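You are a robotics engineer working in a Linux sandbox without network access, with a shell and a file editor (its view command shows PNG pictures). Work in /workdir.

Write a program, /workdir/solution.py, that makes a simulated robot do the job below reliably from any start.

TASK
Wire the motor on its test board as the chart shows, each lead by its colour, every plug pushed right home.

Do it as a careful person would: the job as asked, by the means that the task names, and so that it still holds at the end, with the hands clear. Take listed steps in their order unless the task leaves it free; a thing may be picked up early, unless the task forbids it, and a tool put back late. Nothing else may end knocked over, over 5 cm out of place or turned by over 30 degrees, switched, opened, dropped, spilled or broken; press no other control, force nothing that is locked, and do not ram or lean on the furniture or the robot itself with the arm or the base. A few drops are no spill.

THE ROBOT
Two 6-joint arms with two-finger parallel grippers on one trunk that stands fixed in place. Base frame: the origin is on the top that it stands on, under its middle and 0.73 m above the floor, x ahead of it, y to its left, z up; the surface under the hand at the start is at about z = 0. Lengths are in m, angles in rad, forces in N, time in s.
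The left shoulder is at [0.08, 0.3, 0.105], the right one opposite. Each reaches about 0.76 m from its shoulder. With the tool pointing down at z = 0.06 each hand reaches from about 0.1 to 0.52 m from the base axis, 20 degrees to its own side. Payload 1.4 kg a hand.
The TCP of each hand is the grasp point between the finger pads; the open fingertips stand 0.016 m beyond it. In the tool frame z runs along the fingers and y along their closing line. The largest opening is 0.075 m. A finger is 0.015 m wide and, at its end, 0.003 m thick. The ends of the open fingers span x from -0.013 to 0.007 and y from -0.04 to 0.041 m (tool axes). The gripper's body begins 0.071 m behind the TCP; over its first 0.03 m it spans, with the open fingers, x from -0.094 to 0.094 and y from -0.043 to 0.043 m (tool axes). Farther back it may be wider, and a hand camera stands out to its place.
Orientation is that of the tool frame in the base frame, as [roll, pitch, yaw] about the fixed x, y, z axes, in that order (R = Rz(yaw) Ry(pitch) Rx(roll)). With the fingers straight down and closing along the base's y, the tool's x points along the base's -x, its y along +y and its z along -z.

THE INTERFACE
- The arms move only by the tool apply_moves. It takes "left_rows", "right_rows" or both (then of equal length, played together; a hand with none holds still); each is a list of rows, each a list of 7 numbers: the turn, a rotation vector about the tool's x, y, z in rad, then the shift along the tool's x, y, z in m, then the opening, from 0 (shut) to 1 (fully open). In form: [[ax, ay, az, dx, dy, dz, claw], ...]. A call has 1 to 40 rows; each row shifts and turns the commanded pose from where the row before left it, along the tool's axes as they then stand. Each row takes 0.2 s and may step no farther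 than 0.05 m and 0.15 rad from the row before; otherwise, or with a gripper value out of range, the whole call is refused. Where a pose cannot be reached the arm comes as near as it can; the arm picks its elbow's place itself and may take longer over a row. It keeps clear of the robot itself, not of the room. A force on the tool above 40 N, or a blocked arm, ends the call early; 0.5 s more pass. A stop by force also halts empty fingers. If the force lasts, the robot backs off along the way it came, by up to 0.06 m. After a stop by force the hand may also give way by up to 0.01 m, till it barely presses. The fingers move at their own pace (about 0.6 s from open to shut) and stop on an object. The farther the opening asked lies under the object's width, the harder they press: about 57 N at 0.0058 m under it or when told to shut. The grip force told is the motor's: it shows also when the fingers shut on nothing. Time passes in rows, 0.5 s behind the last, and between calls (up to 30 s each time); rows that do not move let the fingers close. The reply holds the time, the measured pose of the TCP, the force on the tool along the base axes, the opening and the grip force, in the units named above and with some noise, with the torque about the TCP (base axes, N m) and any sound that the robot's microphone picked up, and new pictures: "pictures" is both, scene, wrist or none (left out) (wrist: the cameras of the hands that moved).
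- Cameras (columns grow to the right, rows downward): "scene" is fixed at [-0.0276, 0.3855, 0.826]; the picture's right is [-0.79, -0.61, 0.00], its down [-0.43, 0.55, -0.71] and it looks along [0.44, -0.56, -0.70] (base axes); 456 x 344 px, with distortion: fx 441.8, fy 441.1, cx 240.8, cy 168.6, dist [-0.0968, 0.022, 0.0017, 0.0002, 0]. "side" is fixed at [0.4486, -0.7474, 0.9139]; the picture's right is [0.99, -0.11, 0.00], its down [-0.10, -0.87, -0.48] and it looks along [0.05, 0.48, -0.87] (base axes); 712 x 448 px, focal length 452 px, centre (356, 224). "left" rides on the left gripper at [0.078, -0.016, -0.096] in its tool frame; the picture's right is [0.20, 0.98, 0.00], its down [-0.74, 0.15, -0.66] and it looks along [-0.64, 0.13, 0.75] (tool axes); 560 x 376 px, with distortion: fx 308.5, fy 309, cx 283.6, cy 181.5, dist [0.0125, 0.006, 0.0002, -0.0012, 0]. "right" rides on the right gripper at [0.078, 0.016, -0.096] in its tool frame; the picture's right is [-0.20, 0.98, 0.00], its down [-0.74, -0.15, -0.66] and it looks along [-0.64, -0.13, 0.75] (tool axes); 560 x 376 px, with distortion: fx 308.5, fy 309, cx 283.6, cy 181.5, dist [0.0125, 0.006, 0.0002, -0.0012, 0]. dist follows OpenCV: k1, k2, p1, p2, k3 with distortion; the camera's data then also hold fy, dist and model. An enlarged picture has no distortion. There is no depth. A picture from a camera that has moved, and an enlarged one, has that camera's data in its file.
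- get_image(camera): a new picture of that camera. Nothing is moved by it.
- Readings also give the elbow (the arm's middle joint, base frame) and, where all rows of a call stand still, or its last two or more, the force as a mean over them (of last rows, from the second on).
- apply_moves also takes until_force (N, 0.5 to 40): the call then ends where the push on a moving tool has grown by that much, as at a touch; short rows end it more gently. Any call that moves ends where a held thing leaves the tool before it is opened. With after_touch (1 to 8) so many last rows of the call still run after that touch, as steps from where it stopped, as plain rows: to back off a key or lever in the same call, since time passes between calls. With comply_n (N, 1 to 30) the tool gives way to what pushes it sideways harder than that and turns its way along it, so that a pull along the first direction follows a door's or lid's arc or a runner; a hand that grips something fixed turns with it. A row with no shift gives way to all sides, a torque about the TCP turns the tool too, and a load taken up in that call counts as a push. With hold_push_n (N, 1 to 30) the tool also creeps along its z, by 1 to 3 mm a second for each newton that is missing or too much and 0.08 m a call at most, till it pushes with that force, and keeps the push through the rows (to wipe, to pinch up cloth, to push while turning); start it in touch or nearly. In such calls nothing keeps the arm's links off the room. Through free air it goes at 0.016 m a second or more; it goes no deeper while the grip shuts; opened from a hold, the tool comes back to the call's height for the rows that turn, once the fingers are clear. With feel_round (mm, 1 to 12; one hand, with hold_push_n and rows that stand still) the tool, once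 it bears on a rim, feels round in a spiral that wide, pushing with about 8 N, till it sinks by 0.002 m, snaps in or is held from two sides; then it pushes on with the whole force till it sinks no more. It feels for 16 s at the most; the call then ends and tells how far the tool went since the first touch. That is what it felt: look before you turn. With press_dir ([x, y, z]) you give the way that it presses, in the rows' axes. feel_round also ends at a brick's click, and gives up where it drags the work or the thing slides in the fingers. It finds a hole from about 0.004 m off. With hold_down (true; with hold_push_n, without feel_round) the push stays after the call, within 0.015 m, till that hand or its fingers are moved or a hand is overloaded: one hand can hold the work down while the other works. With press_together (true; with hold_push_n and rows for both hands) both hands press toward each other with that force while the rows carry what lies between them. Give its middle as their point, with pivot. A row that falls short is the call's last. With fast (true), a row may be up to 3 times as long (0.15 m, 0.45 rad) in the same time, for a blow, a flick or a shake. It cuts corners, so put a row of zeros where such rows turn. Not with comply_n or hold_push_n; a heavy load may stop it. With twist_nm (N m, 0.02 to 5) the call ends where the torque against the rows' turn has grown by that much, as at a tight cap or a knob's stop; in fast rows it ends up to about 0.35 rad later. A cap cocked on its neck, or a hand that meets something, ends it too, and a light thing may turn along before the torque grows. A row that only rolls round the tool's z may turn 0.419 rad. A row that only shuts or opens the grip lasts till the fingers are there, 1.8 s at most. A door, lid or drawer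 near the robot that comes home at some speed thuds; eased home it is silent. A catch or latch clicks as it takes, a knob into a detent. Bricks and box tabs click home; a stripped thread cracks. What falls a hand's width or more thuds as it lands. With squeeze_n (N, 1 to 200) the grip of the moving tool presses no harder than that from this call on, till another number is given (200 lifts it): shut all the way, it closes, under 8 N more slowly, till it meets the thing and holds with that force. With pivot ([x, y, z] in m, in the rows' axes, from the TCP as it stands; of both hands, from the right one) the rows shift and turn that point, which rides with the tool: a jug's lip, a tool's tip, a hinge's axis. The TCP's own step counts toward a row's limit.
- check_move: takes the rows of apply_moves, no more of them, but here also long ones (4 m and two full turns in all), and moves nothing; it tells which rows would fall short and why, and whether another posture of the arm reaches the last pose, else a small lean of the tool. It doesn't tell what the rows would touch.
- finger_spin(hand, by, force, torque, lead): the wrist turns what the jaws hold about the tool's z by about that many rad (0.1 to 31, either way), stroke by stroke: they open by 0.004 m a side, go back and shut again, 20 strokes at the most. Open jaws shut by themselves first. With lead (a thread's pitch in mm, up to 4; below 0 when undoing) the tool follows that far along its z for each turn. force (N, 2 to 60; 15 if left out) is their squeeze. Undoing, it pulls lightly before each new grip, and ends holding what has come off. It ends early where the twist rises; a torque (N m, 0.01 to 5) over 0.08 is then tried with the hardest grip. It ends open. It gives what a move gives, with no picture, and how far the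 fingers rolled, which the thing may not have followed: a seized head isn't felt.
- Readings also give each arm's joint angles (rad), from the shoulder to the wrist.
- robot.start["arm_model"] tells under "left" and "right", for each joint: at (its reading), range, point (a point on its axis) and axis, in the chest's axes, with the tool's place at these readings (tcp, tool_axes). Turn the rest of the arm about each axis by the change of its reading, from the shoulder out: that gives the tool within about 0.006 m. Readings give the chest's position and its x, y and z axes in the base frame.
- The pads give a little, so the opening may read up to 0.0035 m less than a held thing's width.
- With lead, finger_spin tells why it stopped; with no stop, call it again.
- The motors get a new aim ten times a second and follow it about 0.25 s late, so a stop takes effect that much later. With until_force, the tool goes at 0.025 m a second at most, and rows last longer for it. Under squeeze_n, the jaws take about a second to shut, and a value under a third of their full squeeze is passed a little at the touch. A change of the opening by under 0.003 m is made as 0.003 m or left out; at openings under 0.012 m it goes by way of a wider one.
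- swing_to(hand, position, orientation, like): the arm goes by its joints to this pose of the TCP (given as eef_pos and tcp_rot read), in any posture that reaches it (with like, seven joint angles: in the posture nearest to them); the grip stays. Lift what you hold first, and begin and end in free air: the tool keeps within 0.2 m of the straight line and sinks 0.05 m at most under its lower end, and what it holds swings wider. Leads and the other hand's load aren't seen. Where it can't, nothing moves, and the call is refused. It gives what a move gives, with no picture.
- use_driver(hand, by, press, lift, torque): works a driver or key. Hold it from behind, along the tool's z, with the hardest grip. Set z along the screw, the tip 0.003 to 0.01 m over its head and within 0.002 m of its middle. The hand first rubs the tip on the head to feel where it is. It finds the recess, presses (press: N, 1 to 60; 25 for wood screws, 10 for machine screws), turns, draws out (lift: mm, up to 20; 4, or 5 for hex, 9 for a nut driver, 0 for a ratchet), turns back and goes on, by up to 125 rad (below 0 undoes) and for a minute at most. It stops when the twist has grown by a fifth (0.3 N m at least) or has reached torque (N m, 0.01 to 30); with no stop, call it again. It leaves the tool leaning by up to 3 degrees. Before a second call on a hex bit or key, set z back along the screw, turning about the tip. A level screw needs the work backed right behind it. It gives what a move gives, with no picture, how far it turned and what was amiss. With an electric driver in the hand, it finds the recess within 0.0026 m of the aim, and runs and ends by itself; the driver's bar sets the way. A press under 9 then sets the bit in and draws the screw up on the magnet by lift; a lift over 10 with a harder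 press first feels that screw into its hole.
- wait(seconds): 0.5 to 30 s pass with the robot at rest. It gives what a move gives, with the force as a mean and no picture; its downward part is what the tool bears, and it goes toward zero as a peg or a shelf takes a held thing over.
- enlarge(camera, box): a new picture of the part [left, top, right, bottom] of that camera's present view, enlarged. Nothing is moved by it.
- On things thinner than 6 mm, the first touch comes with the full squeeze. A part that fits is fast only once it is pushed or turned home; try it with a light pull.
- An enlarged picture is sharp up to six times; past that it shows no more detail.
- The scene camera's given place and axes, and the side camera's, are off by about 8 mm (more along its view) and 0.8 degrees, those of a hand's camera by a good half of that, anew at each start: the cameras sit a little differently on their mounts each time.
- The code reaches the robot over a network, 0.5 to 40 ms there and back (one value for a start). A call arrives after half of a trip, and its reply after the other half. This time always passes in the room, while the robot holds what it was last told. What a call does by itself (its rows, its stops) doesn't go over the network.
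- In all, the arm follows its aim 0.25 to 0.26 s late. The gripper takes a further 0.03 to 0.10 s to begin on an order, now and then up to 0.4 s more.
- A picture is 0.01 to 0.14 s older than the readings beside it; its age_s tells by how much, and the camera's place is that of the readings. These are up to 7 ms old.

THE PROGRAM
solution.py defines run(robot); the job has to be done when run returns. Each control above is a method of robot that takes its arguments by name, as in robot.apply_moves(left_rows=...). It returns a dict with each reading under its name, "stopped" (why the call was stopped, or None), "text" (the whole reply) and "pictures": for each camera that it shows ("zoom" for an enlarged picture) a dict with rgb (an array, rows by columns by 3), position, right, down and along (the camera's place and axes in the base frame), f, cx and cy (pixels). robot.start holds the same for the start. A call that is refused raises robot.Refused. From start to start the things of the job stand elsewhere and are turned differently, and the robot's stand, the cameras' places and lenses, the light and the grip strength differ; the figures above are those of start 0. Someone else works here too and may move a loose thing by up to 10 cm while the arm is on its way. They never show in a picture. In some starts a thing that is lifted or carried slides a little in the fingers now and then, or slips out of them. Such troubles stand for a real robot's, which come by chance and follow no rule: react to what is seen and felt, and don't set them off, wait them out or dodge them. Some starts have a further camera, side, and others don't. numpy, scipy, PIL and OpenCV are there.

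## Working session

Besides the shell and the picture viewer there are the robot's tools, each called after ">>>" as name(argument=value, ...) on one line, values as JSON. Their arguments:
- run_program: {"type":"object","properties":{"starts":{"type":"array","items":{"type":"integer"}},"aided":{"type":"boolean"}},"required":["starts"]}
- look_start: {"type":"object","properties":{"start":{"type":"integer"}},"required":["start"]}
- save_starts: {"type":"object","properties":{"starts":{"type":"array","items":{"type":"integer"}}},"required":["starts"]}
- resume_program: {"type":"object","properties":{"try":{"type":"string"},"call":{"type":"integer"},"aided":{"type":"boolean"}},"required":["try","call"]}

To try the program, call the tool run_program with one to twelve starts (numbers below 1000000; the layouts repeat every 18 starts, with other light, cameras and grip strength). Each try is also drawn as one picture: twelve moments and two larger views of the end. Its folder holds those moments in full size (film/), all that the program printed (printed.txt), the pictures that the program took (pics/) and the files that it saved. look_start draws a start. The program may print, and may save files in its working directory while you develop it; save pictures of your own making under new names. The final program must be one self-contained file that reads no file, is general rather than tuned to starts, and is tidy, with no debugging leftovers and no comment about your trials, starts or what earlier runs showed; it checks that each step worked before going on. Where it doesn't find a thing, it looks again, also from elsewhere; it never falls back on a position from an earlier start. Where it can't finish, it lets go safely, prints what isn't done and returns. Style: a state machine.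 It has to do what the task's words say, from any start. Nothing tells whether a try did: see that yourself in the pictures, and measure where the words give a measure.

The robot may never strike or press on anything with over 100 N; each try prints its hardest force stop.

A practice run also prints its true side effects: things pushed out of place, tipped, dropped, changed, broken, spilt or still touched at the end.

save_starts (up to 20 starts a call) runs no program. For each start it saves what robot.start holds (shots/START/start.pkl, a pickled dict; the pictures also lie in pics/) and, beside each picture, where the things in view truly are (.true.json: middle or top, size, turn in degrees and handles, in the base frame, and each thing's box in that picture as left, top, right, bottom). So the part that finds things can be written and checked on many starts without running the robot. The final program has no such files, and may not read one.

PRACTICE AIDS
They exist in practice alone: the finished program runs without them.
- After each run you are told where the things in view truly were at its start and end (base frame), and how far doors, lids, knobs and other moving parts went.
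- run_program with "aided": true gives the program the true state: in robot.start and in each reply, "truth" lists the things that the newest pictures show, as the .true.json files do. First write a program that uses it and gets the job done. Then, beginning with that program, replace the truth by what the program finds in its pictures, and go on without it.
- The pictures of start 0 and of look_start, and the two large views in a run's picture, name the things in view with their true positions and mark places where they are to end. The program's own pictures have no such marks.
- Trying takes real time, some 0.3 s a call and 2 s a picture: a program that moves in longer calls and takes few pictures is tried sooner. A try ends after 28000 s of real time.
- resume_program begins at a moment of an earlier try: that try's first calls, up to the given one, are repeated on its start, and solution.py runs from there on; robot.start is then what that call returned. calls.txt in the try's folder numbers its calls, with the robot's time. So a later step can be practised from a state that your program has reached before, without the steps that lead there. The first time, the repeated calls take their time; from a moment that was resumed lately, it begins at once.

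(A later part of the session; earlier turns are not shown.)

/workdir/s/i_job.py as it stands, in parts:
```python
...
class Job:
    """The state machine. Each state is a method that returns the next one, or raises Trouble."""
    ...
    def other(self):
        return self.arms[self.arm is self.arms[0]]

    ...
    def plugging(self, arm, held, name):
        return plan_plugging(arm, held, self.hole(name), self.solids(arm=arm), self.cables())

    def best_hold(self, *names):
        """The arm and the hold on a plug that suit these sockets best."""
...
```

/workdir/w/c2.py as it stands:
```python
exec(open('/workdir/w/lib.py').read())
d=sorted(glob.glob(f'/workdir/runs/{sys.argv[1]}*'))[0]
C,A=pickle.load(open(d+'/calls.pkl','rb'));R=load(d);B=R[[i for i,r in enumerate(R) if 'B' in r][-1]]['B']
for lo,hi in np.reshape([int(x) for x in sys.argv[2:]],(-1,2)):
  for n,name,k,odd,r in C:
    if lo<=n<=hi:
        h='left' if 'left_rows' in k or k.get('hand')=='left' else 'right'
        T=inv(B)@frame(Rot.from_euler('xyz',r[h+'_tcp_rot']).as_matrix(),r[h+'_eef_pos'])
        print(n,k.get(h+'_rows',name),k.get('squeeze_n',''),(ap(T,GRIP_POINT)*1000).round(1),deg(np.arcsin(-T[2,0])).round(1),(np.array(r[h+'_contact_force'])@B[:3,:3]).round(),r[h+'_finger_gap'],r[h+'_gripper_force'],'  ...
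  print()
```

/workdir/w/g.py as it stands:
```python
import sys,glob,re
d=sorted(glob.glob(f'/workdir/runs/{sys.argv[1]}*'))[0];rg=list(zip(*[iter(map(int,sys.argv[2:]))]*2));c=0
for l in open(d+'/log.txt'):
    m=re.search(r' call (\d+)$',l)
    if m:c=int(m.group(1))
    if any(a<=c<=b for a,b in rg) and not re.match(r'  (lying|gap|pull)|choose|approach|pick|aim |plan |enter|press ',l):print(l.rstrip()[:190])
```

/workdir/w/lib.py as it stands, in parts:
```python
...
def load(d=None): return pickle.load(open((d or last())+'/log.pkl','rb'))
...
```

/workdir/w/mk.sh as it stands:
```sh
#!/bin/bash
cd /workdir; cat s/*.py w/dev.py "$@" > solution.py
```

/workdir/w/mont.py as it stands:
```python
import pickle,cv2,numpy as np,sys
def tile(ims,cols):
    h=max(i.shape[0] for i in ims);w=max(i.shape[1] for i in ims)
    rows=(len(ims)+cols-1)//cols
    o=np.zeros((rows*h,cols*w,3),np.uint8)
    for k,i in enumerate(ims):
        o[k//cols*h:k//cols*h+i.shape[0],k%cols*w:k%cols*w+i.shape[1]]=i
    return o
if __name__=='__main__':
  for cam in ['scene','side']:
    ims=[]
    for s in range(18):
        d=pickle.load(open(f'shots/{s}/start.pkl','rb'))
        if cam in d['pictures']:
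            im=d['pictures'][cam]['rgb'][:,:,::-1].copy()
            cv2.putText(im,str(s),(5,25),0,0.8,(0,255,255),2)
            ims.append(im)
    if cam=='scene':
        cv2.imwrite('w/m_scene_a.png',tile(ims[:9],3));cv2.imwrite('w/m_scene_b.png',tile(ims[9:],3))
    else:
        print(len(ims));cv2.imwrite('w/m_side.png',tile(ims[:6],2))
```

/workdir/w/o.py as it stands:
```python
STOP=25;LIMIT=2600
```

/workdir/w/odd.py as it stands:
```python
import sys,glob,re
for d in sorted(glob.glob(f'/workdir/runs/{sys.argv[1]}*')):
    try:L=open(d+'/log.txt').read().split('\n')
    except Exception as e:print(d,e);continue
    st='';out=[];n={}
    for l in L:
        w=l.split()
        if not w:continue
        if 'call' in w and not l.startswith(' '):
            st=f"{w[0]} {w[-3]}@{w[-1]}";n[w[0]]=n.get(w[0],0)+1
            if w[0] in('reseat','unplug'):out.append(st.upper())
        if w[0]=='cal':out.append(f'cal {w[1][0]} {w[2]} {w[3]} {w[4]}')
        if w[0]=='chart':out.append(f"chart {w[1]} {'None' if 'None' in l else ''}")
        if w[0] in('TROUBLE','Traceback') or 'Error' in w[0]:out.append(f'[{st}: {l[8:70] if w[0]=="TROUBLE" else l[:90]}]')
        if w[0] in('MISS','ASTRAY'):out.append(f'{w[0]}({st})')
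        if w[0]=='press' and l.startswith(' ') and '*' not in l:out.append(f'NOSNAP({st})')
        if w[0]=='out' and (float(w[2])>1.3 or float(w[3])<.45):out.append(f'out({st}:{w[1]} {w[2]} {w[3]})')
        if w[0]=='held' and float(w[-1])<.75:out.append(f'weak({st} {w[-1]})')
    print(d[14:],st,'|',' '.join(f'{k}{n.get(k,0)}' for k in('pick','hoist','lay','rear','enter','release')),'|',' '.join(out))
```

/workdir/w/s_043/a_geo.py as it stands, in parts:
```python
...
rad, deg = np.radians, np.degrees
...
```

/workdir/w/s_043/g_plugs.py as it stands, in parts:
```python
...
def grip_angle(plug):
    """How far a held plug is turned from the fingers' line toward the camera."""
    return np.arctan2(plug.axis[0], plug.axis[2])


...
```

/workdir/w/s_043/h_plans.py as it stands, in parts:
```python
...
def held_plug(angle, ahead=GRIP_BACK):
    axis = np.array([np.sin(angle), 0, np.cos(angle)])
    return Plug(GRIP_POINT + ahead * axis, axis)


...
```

```bash
cd /workdir/w; python3 g.py 043_start1 956 1100 | cut -c1-260; python3 - <<'E'
import pickle
for s in (1,11):
    R=pickle.load(open(f'../runs/043_start{s}/log.pkl','rb'))
    print([(i,r['tag'],r.get('socket')) for i,r in enumerate([r for r in R if r['tag'] in('wall','picked')]) if r.get('socket')=='PE'])
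E
python3 c2.py 043_start11 730 740 | cut -c1-250
```

```text
lay green PE call 956
  laid [ 0.09  -0.18   0.006] 0
locate green PE call 966
  located [ 0.622 -0.632  0.993] -0.1 8 8 10 6 8 8 10 10 10 10
seek green PE call 969
  plan left [ 0.061 -0.15   0.006] -179 1.6 1 [ 0. -5. -5.] 8
  grip 0.0106 [-2.649  1.838  7.057] 105
rear green PE call 991
  hold ('PE',) left 9 2.19
  site [ 0.138 -0.107  0.028] 103 [66.    38.554]
  wall [-2.8  2.3]
  arc 3.3:49+39/25 2.3:33+38/28 1.5:25+33/32 1.5:21+26/34 1.8:11+18/32 1.5:11+11/32 2.2:8+3/32
  held [ 4.642  0.173 45.947] [17.993 -0.011] 0.92
hover green PE call 1022
  plugging left 1.46 -80
  held [ 4.596  0.282 46.276] [18.303  0.125] 0.94
  joint [ 4.643  0.236 46.099] [18.166  0.074] 0.94
  board [ 0.417 -0.455  0.804] [ 0.181 -0.352  0.07 ] 8 6 10 5 0 0 0 0 0 0
  aimed 0.7 [ 0.2 -0.  -4.3 -0.6 -0.4  0. ]
  entry [-0.2 -0.3  2.4] [-0.1 -0.   3.7] [ 0.4 -0.4  8.7] N [ 0.4 -0.4  8.7  0.4 -0.8  0. ]
  press 15:11.2/7.9 18:11.8/11.1 21:13.1/12.0 24:14.1/14.6 27:18.4/14.5* 30:18.5/15.9* [ 1.6 -2.5 18.5  0.1 -1.6  0.3]
release green PE call 1075
  board [ 0.595 -0.035  1.036] [ 0.216 -0.405  0.144] 8 6 8 8 4 0 4 0 9 6
  out PE -0.6 0.56
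seek red C1 call 1083
  plan left [0.245 0.02  0.006] 155 1.65 1 [0. 0. 0.] 4
  grip 0.0106 [-3.69   4.718 10.81 ] 86
[(14, 'picked', 'PE'), (15, 'wall', 'PE'), (16, 'picked', 'PE'), (17, 'wall', 'PE'), (18, 'picked', 'PE'), (19, 'wall', 'PE')]
[(12, 'picked', 'PE'), (13, 'wall', 'PE'), (14, 'picked', 'PE'), (15, 'wall', 'PE')]
730 5  [ 114.6 -138.1   50.5] 22.5 [-0. -3. -0.] 0.0113 3.8 
732 3  [ 116.8 -131.8   62.1] 23.0 [ 0. -0. -1.] 0.0113 3.6 
734 7  [ 116.4 -127.    64. ] 17.0 [ 0. -1.  0.] 0.0116 4.6 
736 8  [ 116.1 -123.1   66. ] 10.2 [ 1. -1.  0.] 0.0116 4.6 
738 8  [ 116.6 -110.    67.8] 0.2 [ 1.  1. -0.] 0.0 16.7 
740 swing_to  [ 116.6 -110.1   67.9] 0.1 [-0. -0. -1.] 0.0 16.9 
```

```bash
cd /workdir/w; python3 f.py 043_start11 wall,picked 3 .6 12,13,14,15 && cp a.png b.png; python3 f.py 043_start1 wall,picked 3 .6 14,15,16,17,18,19; python3 c2.py 043_start11 718 740 | cut -c1-250;python3 c2.py 043_start1 855 876 | cut -c1-250; cat c2.py
```

```text
/workdir/runs/043_start11 24
/workdir/runs/043_start1 30
718 40  [  99.1 -165.    88.3] 22.8 [-1. -0. -1.] 0.0105 51.3 
720 1  [ 114.  -161.5   73. ] 22.9 [-1.  1. -1.] 0.0105 50.4 
722 5  [ 116.5 -154.1   46.2] 22.7 [ 0. -1.  1.] 0.0105 51.0 
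724 2  [ 116.4 -155.3   44.7] 22.7 [-0.  0.  1.] 0.0105 50.4 
726 7  [ 114.4 -143.2   43.7] 21.7 [-1. -3. -0.] 0.0105 51.1 
728 5 1 [ 114.1 -143.2   43.4] 22.0 [-2. -4. -0.] 0.0113 4.6 
730 5  [ 114.6 -138.1   50.5] 22.5 [-0. -3. -0.] 0.0113 3.8 
732 3  [ 116.8 -131.8   62.1] 23.0 [ 0. -0. -1.] 0.0113 3.6 
734 7  [ 116.4 -127.    64. ] 17.0 [ 0. -1.  0.] 0.0116 4.6 
736 8  [ 116.1 -123.1   66. ] 10.2 [ 1. -1.  0.] 0.0116 4.6 
738 8  [ 116.6 -110.    67.8] 0.2 [ 1.  1. -0.] 0.0 16.7 
740 swing_to  [ 116.6 -110.1   67.9] 0.1 [-0. -0. -1.] 0.0 16.9 

856 4  [ 116.2 -154.2   73.5] 2.5 [1. 0. 0.] 0.0106 55.4 
858 5  [ 118.5 -147.4   45.5] 2.2 [-0. -1.  1.] 0.0106 55.0 
860 8  [ 123.  -136.2   45.7] 1.3 [-2. -3.  1.] 0.0106 55.2 
862 5 1 [ 123.1 -136.2   45.7] 1.3 [-0. -4. -1.] 0.0114 5.7 
864 5  [ 124.7 -131.5   53.4] 2.0 [-1. -3. -0.] 0.0114 4.5 
866 4  [ 125.2 -126.1   60.1] 1.9 [-1. -2. -1.] 0.0114 4.4 
868 6  [ 125.8 -125.4   63.8] -1.5 [ 1. -3. -1.] 0.0115 4.2 
870 5  [ 126.  -122.7   66.9] -2.2 [-0. -2. -2.] 0.0115 4.3 
872 5  [ 126.4 -118.5   67.8] -2.3 [-1. -3.  0.] 0.0115 4.5 
874 4  [ 126.7 -101.5   74. ] -5.3 [-1. -0. -1.] 0.0053 0.2 
876 swing_to  [ 126.8 -101.6   74.2] -5.3 [-0. -1. -0.] 0.0 18.2 

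exec(open('/workdir/w/lib.py').read())
d=sorted(glob.glob(f'/workdir/runs/{sys.argv[1]}*'))[0]
C,A=pickle.load(open(d+'/calls.pkl','rb'));R=load(d);B=R[[i for i,r in enumerate(R) if 'B' in r][-1]]['B']
for lo,hi in np.reshape([int(x) for x in sys.argv[2:]],(-1,2)):
  for n,name,k,odd,r in C:
    if lo<=n<=hi:
        h='left' if 'left_rows' in k or k.get('hand')=='left' else 'right'
        T=inv(B)@frame(Rot.from_euler('xyz',r[h+'_tcp_rot']).as_matrix(),r[h+'_eef_pos'])
        print(n,k.get(h+'_rows',name),k.get('squeeze_n',''),(ap(T,GRIP_POINT)*1000).round(1),deg(np.arcsin(-T[2,0])).round(1),(np.array(r[h+'_contact_force'])@B[:3,:3]).round(),r[h+'_finger_gap'],r[h+'_gripper_force'],' '.join(odd)[:60])
  print()
```

View /workdir/w/a.png

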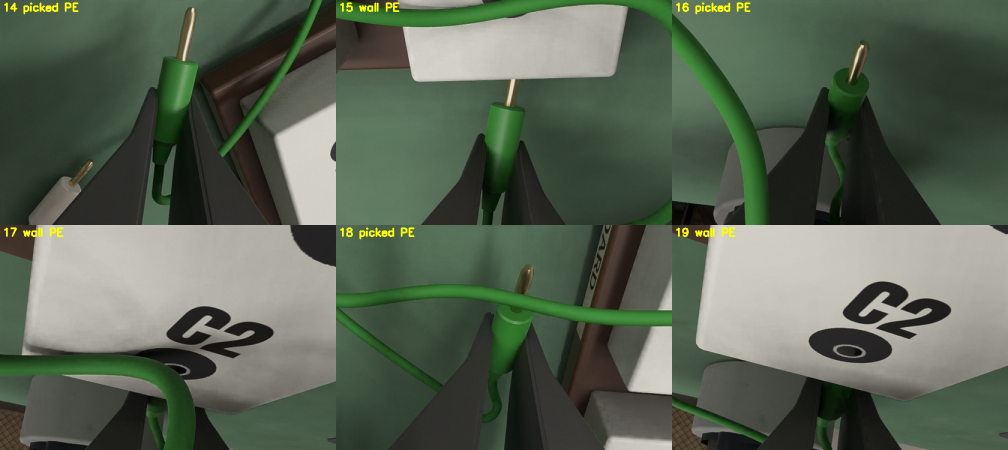

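```bash
cd /workdir/w; cat > t27.py <<'E'
exec(open('lib.py').read())
L=pickle.load(open('layouts.pkl','rb'))
class R: pass
def P(*a):pass
r=R();r.start=pickle.load(open(f'../shots/1/start.pkl','rb'))
for s in range(18):
    j=Job(r);j.B,j.C=L[s];j.arm=j.worker=min(j.arms,key=lambda a:np.linalg.norm(a.base-j.B[:3,3]));j.colour='green'
    o=j.other();o.read=np.array([np.sign(o.base[1])*.6,-.55,.35,1,0,0])
    j.seated=dict(U1='brown',L='brown',U2='blue',N='blue',E='green');j.socket='PE'
    print(s,[round(j.plugging(j.arm,held_plug(rad(a)),'PE')[0],1) for a in (5,10,15,18,21,24,27,30,35)],round(deg(grip_angle(j.best_hold('PE')[1]))),j.best_hold('PE')[0].hand)
E
python3 t27.py | sed 's/np.float64//g'
```

```text
0 [(0.1), (0.1), (0.3), (0.4), (0.6), (0.6), (0.8), (0.9), (1.0)] 29 right
1 [(0.7), (0.8), (1.1), (1.3), (1.5), (1.5), (1.5), (1.5), inf] 19 left
2 [(0.6), (0.7), (0.9), (1.3), (1.3), (1.3), (1.3), (1.4), (2.3)] 19 left
3 [(0.1), (0.1), (0.2), (0.4), (0.6), (0.6), (0.8), (0.9), (1.0)] 29 right
4 [(0.6), (0.6), (0.7), (0.8), (0.8), (1.0), (1.2), (1.2), (1.3)] 29 left
5 [(0.1), (0.1), (0.2), (0.4), (0.6), (0.6), (0.8), (0.9), (1.0)] 29 right
6 [(0.5), (0.4), (0.5), (0.5), (0.5), (0.6), (0.6), (0.7), (0.9)] 29 right
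7 [(0.1), (0.1), (0.2), (0.4), (0.6), (0.6), (0.8), (0.9), (1.0)] 29 right
8 [(0.5), (0.5), (0.7), (0.7), (0.8), (0.9), (1.0), (1.1), (1.3)] 29 left
9 [(0.2), (0.3), (0.6), (0.6), (0.7), (0.9), (0.9), (1.0), (1.1)] 29 left
10 [(0.9), (1.7), (2.2), inf, inf, inf, inf, inf, inf] 4 left
11 [(1.4), inf, inf, inf, inf, inf, inf, inf, inf] -1 left
12 [(0.1), (0.1), (0.4), (0.5), (0.7), (0.8), (0.8), (0.9), (1.1)] 29 left
13 [(0.5), (0.6), (0.7), (0.7), (0.9), (1.0), (1.2), (1.2), (1.3)] 29 left
14 [(0.9), (0.8), (1.1), (1.2), (1.3), (1.6), (1.6), (1.5), inf] 14 left
15 [(0.4), (0.5), (0.6), (0.7), (0.8), (0.9), (0.9), (1.1), (1.2)] 29 left
16 [(0.3), (0.5), (0.6), (0.7), (0.8), (0.9), (0.9), (1.0), (1.2)] 29 left
17 [inf, inf, inf, inf, inf, inf, inf, inf, inf] 44 right
```

```bash
cd /workdir/w; python3 odd.py 043 | fold -w 240; python3 g.py 043_start10 330 450 | cut -c1-240
```

```text
043_start1 finish None@1593 | pick17 hoist6 lay6 rear17 enter11 release10 | cal l 8 0.68 True chart 0.88  [enter E@684: the plug lies across the fingers] [rear PE@852: a move was stopped: stopped in row 4 (left hand): the held thi] weak(rea
r PE@910 0.57) [rear PE@910: the plug in the hand is not seen] [inspect None@1583: what is to be looked at is out of sight]
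043_start10 finish None@2124 | pick11 hoist12 lay2 rear11 enter18 release17 | cal l 8 0.85 True chart 0.84  NOSNAP(press U2@377) [plan PE@722: the green plug is out of reach] [plan PE@726: the green plug is out of reach] [plan PE@730: the g
reen plug is out of reach] UNPLUG PE@731 [seek PE@837: no clear way] [plan PE@844: the green plug is out of reach] [plan PE@856: the green plug is out of reach] UNPLUG PE@857 MISS(enter C2@1320) out(release C2@1363:C2 4.0 0.7) RESEAT C2@137
1 out(reseat C2@1371:C2 4.5 0.76) NOSNAP(press C2@1381) [plan PE@1497: the green plug is out of reach] [seek PE@1498: no clear way] ASTRAY(seek PE@1505) [plan PE@1512: the green plug is out of reach] UNPLUG PE@1513 [plan PE@1623: the green 
plug is out of reach] [plan PE@1627: the green plug is out of reach] [plan PE@1631: the green plug is out of reach] UNPLUG PE@1632 ASTRAY(seek PE@1728) [plan PE@1750: the green plug is out of reach] [seek PE@1751: no clear way] [seek PE@175
2: no clear way] UNPLUG PE@1753 [plan PE@1875: the green plug is out of reach] [plan PE@1879: the green plug is out of reach] [plan PE@1886: the green plug is out of reach] UNPLUG PE@1887 [plan PE@1990: the green plug is out of reach] [plan
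 PE@1994: the green plug is out of reach] [plan PE@1998: the green plug is out of reach] UNPLUG PE@1999
043_start11 finish None@1416 | pick13 hoist5 lay2 rear13 enter12 release12 | cal l 8 0.59 True chart 0.78  [rear PE@716: a move was stopped: stopped in row 8 (left hand): the held thi] MISS(enter C2@1204) out(release Z2@1343:Z2 0.4 0.44) [i
nspect None@1364: what is to be looked at is out of sight] out(inspect None@1368:C2 1.7 0.65) RESEAT C2@1374 NOSNAP(press C2@1386)
043_start17 finish None@2407 | pick12 hoist9 lay1 rear11 enter19 release15 | cal l 9 0.85 True chart 0.87  [approach L@204: the plug is not where it was] NOSNAP(press U2@435) ASTRAY(press N@591) ASTRAY(press N@591) [plan PE@779: the green p
lug is out of reach] [plan PE@801: the green plug is out of reach] [seek PE@802: no loose green plug is seen] UNPLUG PE@844 NOSNAP(press E@921) NOSNAP(press E@964) [seek PE@1036: no loose green plug is seen] [seek PE@1084: no loose green pl
ug is seen] [plan PE@1151: the green plug is out of reach] UNPLUG PE@1152 NOSNAP(press E@1227) ASTRAY(pick PE@1310) ASTRAY(pick PE@1310) ASTRAY(pick PE@1310) ASTRAY(pick PE@1310) ASTRAY(pick PE@1310) ASTRAY(pick PE@1310) ASTRAY(pick PE@1310
) ASTRAY(pick PE@1310) ASTRAY(pick PE@1310) [pick PE@1310: the fingers do not get down to the plug] out(release C1@1464:C1 3.5 0.68) RESEAT C1@1472 out(reseat C1@1472:C1 3.5 0.73) NOSNAP(press C1@1488) cal r 15 3.08 True [approach Z2@1779: 
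the plug is not where it was] [approach Z2@1806: the plug is not where it was] ASTRAY(seek Z2@1811) ASTRAY(seek Z2@1811) [seek Z2@1811: no clear way] UNPLUG Z2@1833 MISS(enter C2@1902) [plan Z2@1959: the white plug is out of reach] [plan Z2
@2001: the white plug is out of reach] [plan Z2@2008: the white plug is out of reach] UNPLUG Z2@2009 ASTRAY(pick Z2@2109) ASTRAY(approach PE@2243) [approach PE@2243: the plug is not where it was] weak(hover PE@2324 0.63) ASTRAY(press PE@235
2) ASTRAY(press PE@2352) ASTRAY(press PE@2352) out(inspect None@2397:Z1 -2.9 0.44)
hover blue U2 call 354
  plugging left 1.21 70
  held [16.545  0.117 46.967] [33.692 -0.34 ] 0.94
  joint [16.456  0.239 47.121] [33.243 -0.13 ] 0.97
  board [-0.899 -1.52   0.492] [-0.34   0.382 -0.034] 6 10 10 8 10 8 10 0 0 0
  aimed 0.7 [ 0.3  0.1 -2.8 -0.7 -0.  -0.4]
  entry [ 0.1 -1.   1.3] [ 0.  -0.8  3.6] [ 1.3  0.1 10. ] N [ 1.3  0.1 10.  -0.8  0.3 -0.4]
  press 15:11.2/10.2 18:12.3/11.9 21:13.1/14.5 24:14.2/16.1 27:15.1/18.3 30:15.8/20.6 33:17.3/22.4 36:17.9/23.7 [ 4.7  1.4 17.9 -0.7 -0.6 -0.7]
  held [17.093  0.083 46.328] [33.562 -0.195] 0.94
  board [-0.698 -0.17   0.229] [-0.164  0.454  0.156] 4 10 10 8 10 6 8 0 0 0
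  aimed 0.6 [ 0.4 -0.3 -3.3 -0.1 -0.4 -0.1]
  entry [0.4 0.8 2.9] [2.1 1.9 5.7] N [ 2.9  2.1 10.7  0.6 -0.4 -0.4]
  press 15:11.3/7.8 18:12.4/8.8 21:12.7/11.1 24:14.2/12.6 27:19.0/12.5* 30:19.3/17.2* [ 4.5  4.  19.3  0.8 -0.9 -0.6]
release blue U2 call 450
  board [-1.184 -1.048  0.373] [-0.186  0.525 -0.042] 8 10 10 8 8 2 6 0 0 0
  out U2 0.4 0.78
```

```bash
cd /workdir; bash w/mk.sh w/o.py; python3 -c "import solution"; cp -r s w/s_044
```

```text
(no output)
```

>>> run_program(starts=[28,35,15,16,24,20,18,32])

```text
start 28: the program ran to its end; ended at 2201 s after 1999 calls; force stops 0; side effects: none; picture: runs/044_start28/film.png
truly, at the start (base frame, m): brown lead middle [0.428, -0.277, 0.002]; brown plug middle [0.394, -0.168, 0.006], turned 14.0 degrees; brown plug middle [0.43, -0.163, 0.006], turned 10.0 degrees; blue lead middle [0.139, -0.177, 0.002]; blue plug middle [0.124, -0.063, 0.006], turned 1.0 degrees; blue plug middle [0.16, -0.064, 0.006], turned 1.0 degrees; green lead middle [0.502, -0.275, 0.002]; green plug middle [0.495, -0.16, 0.006], turned 0.0 degrees; green plug middle [0.531, -0.164, 0.006], turned -4.0 degrees; red lead middle [0.33, -0.227, 0.002]; red plug middle [0.314, -0.114, 0.006], turned 71.0 degrees; red plug middle [0.35, -0.114, 0.006], turned 174.0 degrees; white lead middle [0.226, -0.206, 0.002]; white plug middle [0.224, -0.091, 0.006], turned -2.0 degrees; white plug middle [0.26, -0.096, 0.006], turned -6.0 degrees; motor test board middle [0.273, 0.171, 0.048], turned -83.0 degrees
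truly, at the end (base frame, m): brown lead middle [0.316, 0.211, 0.095]; brown plug middle [0.234, 0.204, 0.061], turned 175.0 degrees; brown plug middle [0.27, 0.28, 0.061], turned 144.0 degrees; blue lead middle [0.262, 0.249, 0.094]; blue plug middle [0.226, 0.274, 0.061], turned 116.0 degrees; blue plug middle [0.19, 0.198, 0.061], turned -174.0 degrees; green lead middle [0.191, 0.249, 0.092]; green plug middle [0.195, 0.154, 0.061], turned 178.0 degrees; green plug middle [0.181, 0.269, 0.061], turned -35.0 degrees; red lead middle [0.296, 0.09, 0.074]; red plug middle [0.254, 0.042, 0.061], turned 140.0 degrees; red plug middle [0.245, 0.115, 0.061], turned 95.0 degrees; white lead middle [0.181, 0.059, 0.062]; white plug middle [0.2, 0.11, 0.061], turned -100.0 degrees; white plug middle [0.209, 0.036, 0.061], turned 122.0 degrees; motor test board middle [0.273, 0.171, 0.048], turned -83.0 degrees

start 35: the program ran to its end; ended at 2398 s after 2013 calls; force stops 0; side effects: none; picture: runs/044_start35/film.png
truly, at the start (base frame, m): brown lead middle [0.392, -0.247, 0.004]; brown plug middle [0.398, -0.132, 0.006], turned -9.0 degrees; brown plug middle [0.433, -0.141, 0.006], turned -11.0 degrees; blue lead middle [0.135, -0.175, 0.002]; blue plug middle [0.126, -0.061, 0.006], turned -2.0 degrees; blue plug middle [0.162, -0.064, 0.006], turned -2.0 degrees; green lead middle [0.46, -0.228, 0.002]; green plug middle [0.472, -0.113, 0.006], turned 160.0 degrees; green plug middle [0.506, -0.124, 0.006], turned -9.0 degrees; red lead middle [0.388, -0.175, 0.002]; red plug middle [0.374, -0.067, 0.006], turned 171.0 degrees; red plug middle [0.409, -0.058, 0.006], turned 17.0 degrees; white lead middle [0.221, -0.197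, 0.002]; white plug middle [0.22, -0.082, 0.006], turned -3.0 degrees; white plug middle [0.256, -0.088, 0.006], turned -7.0 degrees; wiring chart middle [0.549, 0.158, 0.133], turned -85.0 degrees
truly, at the end (base frame, m): brown lead middle [0.296, 0.209, 0.094]; brown plug middle [0.215, 0.201, 0.061], turned 177.0 degrees; brown plug middle [0.252, 0.277, 0.061], turned 174.0 degrees; blue lead middle [0.239, 0.194, 0.102]; blue plug middle [0.17, 0.196, 0.061], turned -150.0 degrees; blue plug middle [0.207, 0.272, 0.061], turned 132.0 degrees; green lead middle [0.237, 0.139, 0.066]; green plug middle [0.175, 0.152, 0.061], turned 171.0 degrees; green plug middle [0.18, 0.108, 0.061], turned -6.0 degrees; red lead middle [0.24, 0.062, 0.08]; red plug middle [0.233, 0.039, 0.061], turned 150.0 degrees; red plug middle [0.225, 0.113, 0.061], turned 97.0 degrees; white lead middle [0.197, -0.039, 0.04]; white plug middle [0.119, -0.172, 0.006], turned -28.0 degrees; white plug middle [0.188, 0.034, 0.061], turned 125.0 degrees; motor test board middle [0.254, 0.168, 0.048], turned -84.0 degrees
Not done: the green lead is not plugged into PE.
Not done: the white lead is not plugged into Z2.

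start 15: the program ran to its end; ended at 1402 s after 1304 calls; force stops 0; side effects: none; picture: runs/044_start15/film.png
truly, at the start (base frame, m): brown lead middle [0.476, -0.311, 0.003]; brown plug middle [0.437, -0.2, 0.006], turned 52.0 degrees; brown plug middle [0.487, -0.196, 0.007], turned 93.0 degrees; blue lead middle [0.182, -0.297, 0.002]; blue plug middle [0.219, -0.189, 0.006], turned -25.0 degrees; blue plug middle [0.251, -0.205, 0.006], turned -25.0 degrees; green lead middle [0.648, -0.265, 0.002]; green plug middle [0.586, -0.168, 0.006], turned 29.0 degrees; green plug middle [0.619, -0.154, 0.006], turned 25.0 degrees; red lead middle [0.478, -0.195, 0.002]; red plug middle [0.396, -0.116, 0.006], turned -147.0 degrees; red plug middle [0.424, -0.094, 0.006], turned -146.0 degrees; white lead middle [0.285, -0.221, 0.002]; white plug middle [0.278, -0.106, 0.006], turned 0.0 degrees; white plug middle [0.314, -0.11, 0.006], turned -4.0 degrees; motor test board middle [0.302, 0.12, 0.048], turned -88.0 degrees
truly, at the end (base frame, m): brown lead middle [0.345, 0.154, 0.096]; brown plug middle [0.266, 0.156, 0.061], turned 153.0 degrees; brown plug middle [0.309, 0.228, 0.061], turned -126.0 degrees; blue lead middle [0.282, 0.169, 0.079]; blue plug middle [0.221, 0.155, 0.061], turned 166.0 degrees; blue plug middle [0.264, 0.227, 0.061], turned -40.0 degrees; green lead middle [0.204, 0.165, 0.069]; green plug middle [0.222, 0.11, 0.061], turned 175.0 degrees; green plug middle [0.219, 0.226, 0.061], turned -178.0 degrees; red lead middle [0.328, 0.029, 0.08]; red plug middle [0.271, -0.007, 0.061], turned 130.0 degrees; red plug middle [0.269, 0.067, 0.061], turned 96.0 degrees; white lead middle [0.281, 0.036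, 0.114]; white plug middle [0.224, 0.066, 0.061], turned -111.0 degrees; white plug middle [0.226, -0.008, 0.061], turned 115.0 degrees; motor test board middle [0.302, 0.12, 0.048], turned -88.0 degrees

start 16: the program ran to its end; ended at 1986 s after 1830 calls; force stops 0; side effects: none; picture: runs/044_start16/film.png
truly, at the start (base frame, m): brown lead middle [0.44, -0.284, 0.002]; brown plug middle [0.468, -0.174, 0.006], turned -17.0 degrees; brown plug middle [0.48, -0.178, 0.006], turned 128.0 degrees; blue lead middle [0.162, -0.228, 0.002]; blue plug middle [0.169, -0.113, 0.006], turned -10.0 degrees; blue plug middle [0.204, -0.121, 0.006], turned -10.0 degrees; green lead middle [0.55, -0.308, 0.002]; green plug middle [0.556, -0.193, 0.006], turned -6.0 degrees; green plug middle [0.591, -0.201, 0.006], turned -10.0 degrees; red lead middle [0.425, -0.328, 0.006]; red plug middle [0.398, -0.215, 0.006], turned -156.0 degrees; red plug middle [0.423, -0.222, 0.008], turned 127.0 degrees; white lead middle [0.33, -0.236, 0.002]; white plug middle [0.26, -0.148, 0.006], turned 89.0 degrees; white plug middle [0.289, -0.126, 0.006], turned 32.0 degrees; motor test board middle [0.299, 0.119, 0.048], turned -92.0 degrees
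truly, at the end (base frame, m): brown lead middle [0.345, 0.149, 0.098]; brown plug middle [0.265, 0.157, 0.061], turned -170.0 degrees; brown plug middle [0.312, 0.226, 0.061], turned -147.0 degrees; blue lead middle [0.29, 0.145, 0.104]; blue plug middle [0.268, 0.228, 0.061], turned 40.0 degrees; blue plug middle [0.22, 0.159, 0.061], turned -167.0 degrees; green lead middle [0.264, 0.185, 0.091]; green plug middle [0.218, 0.114, 0.061], turned -168.0 degrees; green plug middle [0.223, 0.23, 0.061], turned 82.0 degrees; red lead middle [0.243, 0.022, 0.079]; red plug middle [0.259, -0.006, 0.061], turned -25.0 degrees; red plug middle [0.262, 0.068, 0.061], turned 94.0 degrees; white lead middle [0.272, 0.026, 0.081]; white plug middle [0.214, -0.004, 0.061], turned 110.0 degrees; white plug middle [0.217, 0.069, 0.061], turned -114.0 degrees; motor test board middle [0.299, 0.119, 0.048], turned -92.0 degrees

start 24: the program ran to its end; ended at 1728 s after 1681 calls; force stops 0; side effects: none; picture: runs/044_start24/film.png
truly, at the start (base frame, m): brown lead middle [0.401, -0.594, 0.004]; brown plug middle [0.386, -0.48, 0.006], turned 178.0 degrees; brown plug middle [0.423, -0.48, 0.006], turned 179.0 degrees; blue lead middle [0.083, -0.504, 0.002]; blue plug middle [0.109, -0.392, 0.006], turned -20.0 degrees; blue plug middle [0.143, -0.406, 0.006], turned -20.0 degrees; green lead middle [0.552, -0.508, 0.002]; green plug middle [0.538, -0.394, 0.006], turned 4.0 degrees; green plug middle [0.574, -0.396, 0.006], turned 0.0 degrees; red lead middle [0.425, -0.519, 0.002]; red plug middle [0.396, -0.41, 0.006], turned 171.0 degrees; red plug middle [0.431, -0.403, 0.006], turned 167.0 degrees; white lead middle [0.274, -0.554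, 0.002]; white plug middle [0.235, -0.446, 0.006], turned 17.0 degrees; white plug middle [0.27, -0.44, 0.006], turned 13.0 degrees; wiring chart middle [0.563, -0.101, 0.133], turned -88.0 degrees
truly, at the end (base frame, m): brown lead middle [0.332, -0.119, 0.085]; brown plug middle [0.249, -0.141, 0.061], turned -83.0 degrees; brown plug middle [0.297, -0.072, 0.061], turned -164.0 degrees; blue lead middle [0.29, -0.101, 0.112]; blue plug middle [0.204, -0.14, 0.061], turned -86.0 degrees; blue plug middle [0.252, -0.07, 0.061], turned -116.0 degrees; green lead middle [0.19, -0.101, 0.081]; green plug middle [0.207, -0.069, 0.061], turned -149.0 degrees; green plug middle [0.203, -0.184, 0.061], turned 15.0 degrees; red lead middle [0.311, -0.262, 0.091]; red plug middle [0.244, -0.304, 0.061], turned 110.0 degrees; red plug middle [0.247, -0.23, 0.061], turned 143.0 degrees; white lead middle [0.243, -0.217, 0.082]; white plug middle [0.199, -0.303, 0.061], turned -86.0 degrees; white plug middle [0.201, -0.229, 0.061], turned -89.0 degrees; motor test board middle [0.283, -0.179, 0.048], turned -92.0 degrees

start 20: the program ran to its end; ended at 1545 s after 1455 calls; force stops 0; side effects: none; picture: runs/044_start20/film.png
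truly, at the start (base frame, m): brown lead middle [0.399, -0.294, 0.002]; brown plug middle [0.405, -0.181, 0.006], turned -6.0 degrees; brown plug middle [0.418, -0.183, 0.006], turned 173.0 degrees; blue lead middle [0.151, -0.247, 0.002]; blue plug middle [0.144, -0.132, 0.006], turned -3.0 degrees; blue plug middle [0.18, -0.135, 0.006], turned -3.0 degrees; green lead middle [0.482, -0.227, 0.002]; green plug middle [0.485, -0.115, 0.006], turned 164.0 degrees; green plug middle [0.52, -0.116, 0.006], turned 165.0 degrees; red lead middle [0.381, -0.189, 0.004]; red plug middle [0.371, -0.085, 0.006], turned 11.0 degrees; red plug middle [0.406, -0.076, 0.006], turned -162.0 degrees; white lead middle [0.34, -0.169, 0.002]; white plug middle [0.279, -0.072, 0.006], turned 29.0 degrees; white plug middle [0.312, -0.058, 0.006], turned 26.0 degrees; wiring chart middle [0.539, 0.192, 0.133], turned -90.0 degrees
truly, at the end (base frame, m): brown lead middle [0.307, 0.207, 0.094]; brown plug middle [0.264, 0.273, 0.061], turned -9.0 degrees; brown plug middle [0.229, 0.197, 0.061], turned -4.0 degrees; blue lead middle [0.249, 0.232, 0.068]; blue plug middle [0.219, 0.267, 0.061], turned 164.0 degrees; blue plug middle [0.185, 0.19, 0.061], turned -151.0 degrees; green lead middle [0.243, 0.21, 0.095]; green plug middle [0.191, 0.146, 0.061], turned 167.0 degrees; green plug middle [0.175, 0.261, 0.061], turned 16.0 degrees; red lead middle [0.282, 0.086, 0.079]; red plug middle [0.252, 0.035, 0.061], turned 141.0 degrees; red plug middle [0.241, 0.108, 0.061], turned 147.0 degrees; white lead middle [0.257, 0.064, 0.085]; white plug middle [0.207, 0.029, 0.061], turned 113.0 degrees; white plug middle [0.197, 0.102, 0.061], turned 51.0 degrees; motor test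 board middle [0.269, 0.165, 0.048], turned -82.0 degrees

start 18: the program ran to its end; ended at 3290 s after 2637 calls; force stops 0; side effects: none; picture: runs/044_start18/film.png
truly, at the start (base frame, m): brown lead middle [0.694, -0.322, 0.002]; brown plug middle [0.597, -0.26, 0.006], turned 55.0 degrees; brown plug middle [0.621, -0.233, 0.006], turned 50.0 degrees; blue lead middle [0.467, -0.482, 0.002]; blue plug middle [0.357, -0.451, 0.006], turned 67.0 degrees; blue plug middle [0.372, -0.418, 0.006], turned 67.0 degrees; green lead middle [0.72, -0.214, 0.002]; green plug middle [0.657, -0.118, 0.006], turned 30.0 degrees; red lead middle [0.623, -0.364, 0.002]; red plug middle [0.53, -0.297, 0.006], turned 117.0 degrees; red plug middle [0.555, -0.272, 0.006], turned -141.0 degrees; white lead middle [0.555, -0.437, 0.002]; white plug middle [0.476, -0.354, 0.006], turned 41.0 degrees; white plug middle [0.505, -0.334, 0.006], turned 37.0 degrees; motor test board middle [0.353, -0.159, 0.048], turned -47.0 degrees; wiring chart middle [0.481, 0.08, 0.133], turned -37.0 degrees
truly, at the end (base frame, m): brown lead middle [0.353, -0.093, 0.089]; brown plug middle [0.286, -0.073, 0.061], turned 37.0 degrees; brown plug middle [0.302, -0.156, 0.061], turned -142.0 degrees; blue lead middle [0.332, -0.149, 0.105]; blue plug middle [0.254, -0.104, 0.061], turned 14.0 degrees; blue plug middle [0.27, -0.187, 0.061], turned -166.0 degrees; green lead middle [0.724, -0.211, 0.002]; green plug middle [0.678, -0.106, 0.006], turned 176.0 degrees; green plug middle [0.691, -0.103, 0.006], turned 24.0 degrees; red lead middle [0.383, -0.259, 0.07]; red plug middle [0.414, -0.274, 0.061], turned 169.0 degrees; red plug middle [0.363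, -0.22, 0.061], turned 161.0 degrees; white lead middle [0.39, -0.254, 0.083]; white plug middle [0.381, -0.305, 0.061], turned 166.0 degrees; white plug middle [0.331, -0.251, 0.061], turned 155.0 degrees; motor test board middle [0.353, -0.159, 0.048], turned -47.0 degrees

start 32: the program ran to its end; ended at 2486 s after 2266 calls; force stops 0; side effects: none; picture: runs/044_start32/film.png
truly, at the start (base frame, m): brown lead middle [0.418, -0.198, 0.002]; brown plug middle [0.401, -0.086, 0.006], turned 3.0 degrees; brown plug middle [0.436, -0.083, 0.006], turned 0.0 degrees; blue lead middle [0.219, -0.167, 0.003]; blue plug middle [0.186, -0.066, 0.006], turned 26.0 degrees; blue plug middle [0.219, -0.05, 0.006], turned 20.0 degrees; green lead middle [0.498, -0.212, 0.002]; green plug middle [0.505, -0.098, 0.006], turned -7.0 degrees; green plug middle [0.541, -0.106, 0.006], turned -11.0 degrees; red lead middle [0.359, -0.281, 0.002]; red plug middle [0.33, -0.167, 0.006], turned 12.0 degrees; red plug middle [0.351, -0.172, 0.006], turned -170.0 degrees; white lead middle [0.255, -0.283, 0.002]; white plug middle [0.24, -0.169, 0.006], turned -1.0 degrees; white plug middle [0.276, -0.17, 0.006], turned 0.0 degrees; wiring chart middle [0.545, 0.192, 0.133], turned -92.0 degrees
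truly, at the end (base frame, m): brown lead middle [0.299, 0.182, 0.101]; brown plug middle [0.24, 0.21, 0.061], turned 176.0 degrees; brown plug middle [0.29, 0.277, 0.061], turned 155.0 degrees; blue lead middle [0.249, 0.185, 0.095]; blue plug middle [0.195, 0.213, 0.061], turned -169.0 degrees; blue plug middle [0.246, 0.28, 0.061], turned 113.0 degrees; green lead middle [0.176, 0.212, 0.063]; green plug middle [0.201, 0.284, 0.061], turned -34.0 degrees; green plug middle [0.191, 0.169, 0.061], turned 76.0 degrees; red lead middle [0.281, 0.078, 0.073]; red plug middle [0.232, 0.121, 0.061], turned -73.0 degrees; red plug middle [0.226, 0.047, 0.061], turned 158.0 degrees; white lead middle [0.16, 0.081, 0.066]; white plug middle [0.187, 0.125, 0.061], turned -1.0 degrees; white plug middle [0.181, 0.051, 0.061], turned 118.0 degrees; motor test board middle [0.271, 0.17, 0.048], turned -95.0 degrees
```

```bash
cd /workdir/w; python3 odd.py 044 | sed 's/\(ASTRAY([a-z]* [A-Z0-9]*@[0-9]*) \)\1*/\1/g' | fold -w 240
```

```text
044_start15 finish None@1298 | pick14 hoist5 lay4 rear14 enter10 release10 | cal l 8 0.79 True chart 0.88 None chart 0.87  cal r 8 0.6 True out(inspect None@1288:Z1 1.1 0.44)
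044_start16 finish None@1824 | pick17 hoist5 lay5 rear15 enter17 release10 | cal l 9 0.65 True chart 0.86  [seek U1@37: no loose brown plug is seen] cal r 9 0.76 True [pick U1@159: the fingers do not get down to the plug] [pick U1@228: the 
fingers do not get down to the plug] weak(enter U1@418 0.73) MISS(enter U1@418) NOSNAP(press N@765) NOSNAP(press PE@1121) NOSNAP(press PE@1162) NOSNAP(press PE@1209) MISS(enter C2@1585) MISS(enter C2@1613)
044_start18 seek E@2596 | pick21 hoist6 lay4 rear12 enter18 release10 | cal r 9 1.14 True chart 0.75  MISS(enter U1@159) [pick E@572: the fingers do not get down to the plug] [pick E@592: the grip missed the plug] [pick E@655: the grip miss
ed the plug] ASTRAY(seek E@679) ASTRAY(approach E@719) [approach E@719: what is to be looked at is out of sight] ASTRAY(seek E@728) [seek E@728: no loose green plug is seen] ASTRAY(seek E@810) [approach E@857: the plug is not where it was] 
ASTRAY(seek E@862) [seek E@862: no loose green plug is seen] [pick E@920: a move was stopped: stopped in row 8 (right hand): the arm was] NOSNAP(press Z2@1329) MISS(enter Z2@1372) NOSNAP(press Z2@1406) ASTRAY(press Z2@1462) NOSNAP(press Z2@
1462) [press Z2@1462: the plug lies across the fingers] [approach Z2@1524: the plug is not where it was] [plan Z2@1543: the white plug is out of reach] UNPLUG Z2@1544 NOSNAP(press Z2@1719) weak(press Z2@1719 0.69) MISS(enter Z2@1764) ASTRAY
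(press Z2@1797) NOSNAP(press Z2@1797) [press Z2@1797: the plug lies across the fingers] [plan Z2@1859: the white plug is out of reach] [approach Z2@1863: the plug is not where it was] UNPLUG Z2@1868 [seek E@2045: no clear way] [seek E@2084:
 no clear way] ASTRAY(seek E@2106) [seek E@2106: no loose green plug is seen] [pick E@2190: the fingers do not get down to the plug] ASTRAY(seek E@2205) [seek E@2205: no loose green plug is seen] ASTRAY(seek E@2253) [pick E@2300: the finger
s do not get down to the plug] [seek E@2326: no clear way] [pick E@2352: the fingers do not get down to the plug] [pick E@2426: the fingers do not get down to the plug] ASTRAY(seek E@2455) [seek E@2455: no loose green plug is seen] ASTRAY(s
eek E@2511) [pick E@2569: the fingers do not get down to the plug]
044_start20 finish None@1450 | pick17 hoist5 lay6 rear16 enter10 release10 | cal l 8 0.65 True chart 0.88  [seek U1@34: no loose brown plug is seen] [pick E@684: the fingers do not get down to the plug] out(release Z2@1423:Z2 0.5 0.43)
044_start24 finish None@1675 | pick12 hoist8 lay2 rear17 enter17 release12 | cal r 8 0.91 True chart 0.81  weak(hover Z2@385 0.7) MISS(enter E@508) NOSNAP(press E@544) NOSNAP(press E@589) MISS(enter E@638) weak(hover C2@726 0.58) [hover C2@
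726: the plug in the hand is not seen] [plan C2@747: the white plug is out of reach] [plan C2@751: the white plug is out of reach] UNPLUG C2@752 weak(hover Z2@812 0.66) weak(hover C2@912 0.7) ASTRAY(press C2@935) NOSNAP(press E@1573) out(in
spect E@1646:L 0.4 0.43) out(inspect E@1646:U1 0.6 0.26) out(inspect None@1653:U1 0.0 0.37) out(inspect None@1665:C2 15.0 0.12)
044_start28 finish None@1993 | pick16 hoist5 lay6 rear16 enter11 release12 | cal l 8 0.88 True chart 0.79  cal r 9 0.74 True [move_over Z1@841: a move was stopped: stopped in row 4 (right hand): the arm was] [move_over Z1@909: a move was st
opped: stopped in row 4 (right hand): the arm was] [move_over Z1@950: a move was stopped: stopped in row 4 (right hand): the arm was] out(drop Z1@983:Z1 1.5 0.6) out(move_over Z1@996:Z1 1.6 0.64) [move_over Z1@996: a move was stopped: stopp
ed in row 4 (right hand): the arm was] out(drop Z1@1026:Z1 1.6 0.59) out(move_over Z1@1039:Z1 1.8 0.6) [move_over Z1@1039: a move was stopped: stopped in row 4 (right hand): the arm was] out(drop Z1@1069:Z1 1.8 0.62) out(move_over Z1@1082:Z
1 1.9 0.63) [move_over Z1@1082: a move was stopped: stopped in row 4 (right hand): the arm was] out(drop Z1@1111:Z1 2.0 0.63) out(move_over Z1@1124:Z1 2.5 0.59) [move_over Z1@1124: a move was stopped: stopped in row 4 (right hand): the arm 
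was] out(drop Z1@1154:Z1 2.3 0.62) out(move_over Z1@1167:Z1 2.7 0.64) [move_over Z1@1167: a move was stopped: stopped in row 4 (right hand): the arm was] out(drop Z1@1195:Z1 2.8 0.6) out(move_over Z1@1208:Z1 2.7 0.65) [move_over Z1@1208: a 
move was stopped: stopped in row 4 (right hand): the arm was] out(drop Z1@1238:Z1 3.1 0.61) out(move_over Z1@1251:Z1 3.1 0.64) [move_over Z1@1251: a move was stopped: stopped in row 4 (right hand): the arm was] out(drop Z1@1281:Z1 3.2 0.56)
 out(move_over Z1@1294:Z1 3.4 0.61) [move_over Z1@1294: a move was stopped: stopped in row 4 (right hand): the arm was] out(drop Z1@1322:Z1 3.7 0.62) out(move_over Z1@1335:Z1 3.7 0.6) [move_over Z1@1335: a move was stopped: stopped in row 4
 (right hand): the arm was] out(drop Z1@1365:Z1 4.0 0.62) out(move_over Z1@1378:Z1 4.0 0.61) NOSNAP(press PE@1449) out(release PE@1462:PE 5.1 0.7) RESEAT PE@1470 out(reseat PE@1470:PE 5.3 0.64) ASTRAY(pick Z1@1625) out(inspect None@1983:Z1 
1.0 0.36)
044_start32 finish None@2261 | pick18 hoist5 lay3 rear14 enter20 release10 | cal l 8 0.68 True chart 0.83  weak(hover U1@127 0.73) NOSNAP(press U2@421) NOSNAP(press U2@472) NOSNAP(press U2@519) [approach E@739: the plug is not where it was]
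 [approach E@750: the plug is not where it was] [approach E@758: the plug is not where it was] [rear E@805: a move was stopped: stopped in row 8 (left hand): the held thi] NOSNAP(press PE@1079) [pick C1@1195: the grip missed the plug] [pick
 C1@1227: the fingers do not get down to the plug] [pick C1@1263: the grip missed the plug] [seek C1@1282: no clear way] [seek C1@1316: no loose red plug is seen] [seek C1@1356: no clear way] [seek C1@1388: no clear way] [pick C1@1439: the 
fingers do not get down to the plug] MISS(enter C2@1552) weak(hover Z2@1641 0.74) NOSNAP(press Z2@1664) weak(press Z2@1664 0.63) MISS(enter Z2@1711) NOSNAP(press Z2@1742) weak(press Z2@1742 0.69) [enter Z2@1787: the plug lies across the fin
gers] weak(hover Z2@1889 0.73) NOSNAP(press Z2@1906) out(release C1@2144:C1 -0.2 0.35) out(release Z1@2230:Z1 1.1 0.42) out(inspect None@2251:C2 0.6 0.44)
044_start35 finish None@2007 | pick11 hoist5 lay2 rear11 enter10 release10 | cal l 9 0.93 True chart 0.81  ASTRAY(press L@263) MISS(enter Z2@753) cal r 8 1.21 True [move_over Z2@802: a move was stopped: stopped in row 4 (right hand): the ar
m was] [move_over Z2@864: a move was stopped: stopped in row 4 (right hand): the arm was] [move_over Z2@901: a move was stopped: stopped in row 4 (right hand): the arm was] [move_over Z2@938: a move was stopped: stopped in row 4 (right hand
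): the arm was] [move_over Z2@986: a move was stopped: stopped in row 4 (right hand): the arm was] [move_over Z2@1023: a move was stopped: stopped in row 4 (right hand): the arm was] [move_over Z2@1062: a move was stopped: stopped in row 4 
(right hand): the arm was] [move_over Z2@1098: a move was stopped: stopped in row 4 (right hand): the arm was] out(drop Z2@1127:Z2 1.6 0.79) out(move_over Z2@1144:Z2 1.5 0.81) [move_over Z2@1144: a move was stopped: stopped in row 4 (right 
hand): the arm was] [move_over Z2@1183: a move was stopped: stopped in row 4 (right hand): the arm was] [move_over Z2@1220: a move was stopped: stopped in row 4 (right hand): the arm was] out(move_over Z2@1259:Z2 1.7 0.78) [move_over Z2@125
9: a move was stopped: stopped in row 4 (right hand): the arm was] [move_over Z2@1297: a move was stopped: stopped in row 4 (right hand): the arm was] [move_over Z2@1336: a move was stopped: stopped in row 4 (right hand): the arm was] [move
_over Z2@1380: a move was stopped: stopped in row 4 (right hand): the arm was] [move_over Z2@1419: a move was stopped: stopped in row 4 (right hand): the arm was] out(move_over Z2@1462:Z2 5.7 0.0) [move_over Z2@1462: a move was stopped: sto
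pped in row 4 (right hand): the arm was] [move_over Z2@1510: a move was stopped: stopped in row 4 (right hand): the arm was] [move_over Z2@1556: a move was stopped: stopped in row 4 (right hand): the arm was] [move_over Z2@1596: a move was 
stopped: stopped in row 4 (right hand): the arm was] RESEAT Z2@1633 NOSNAP(press Z2@1645)
```

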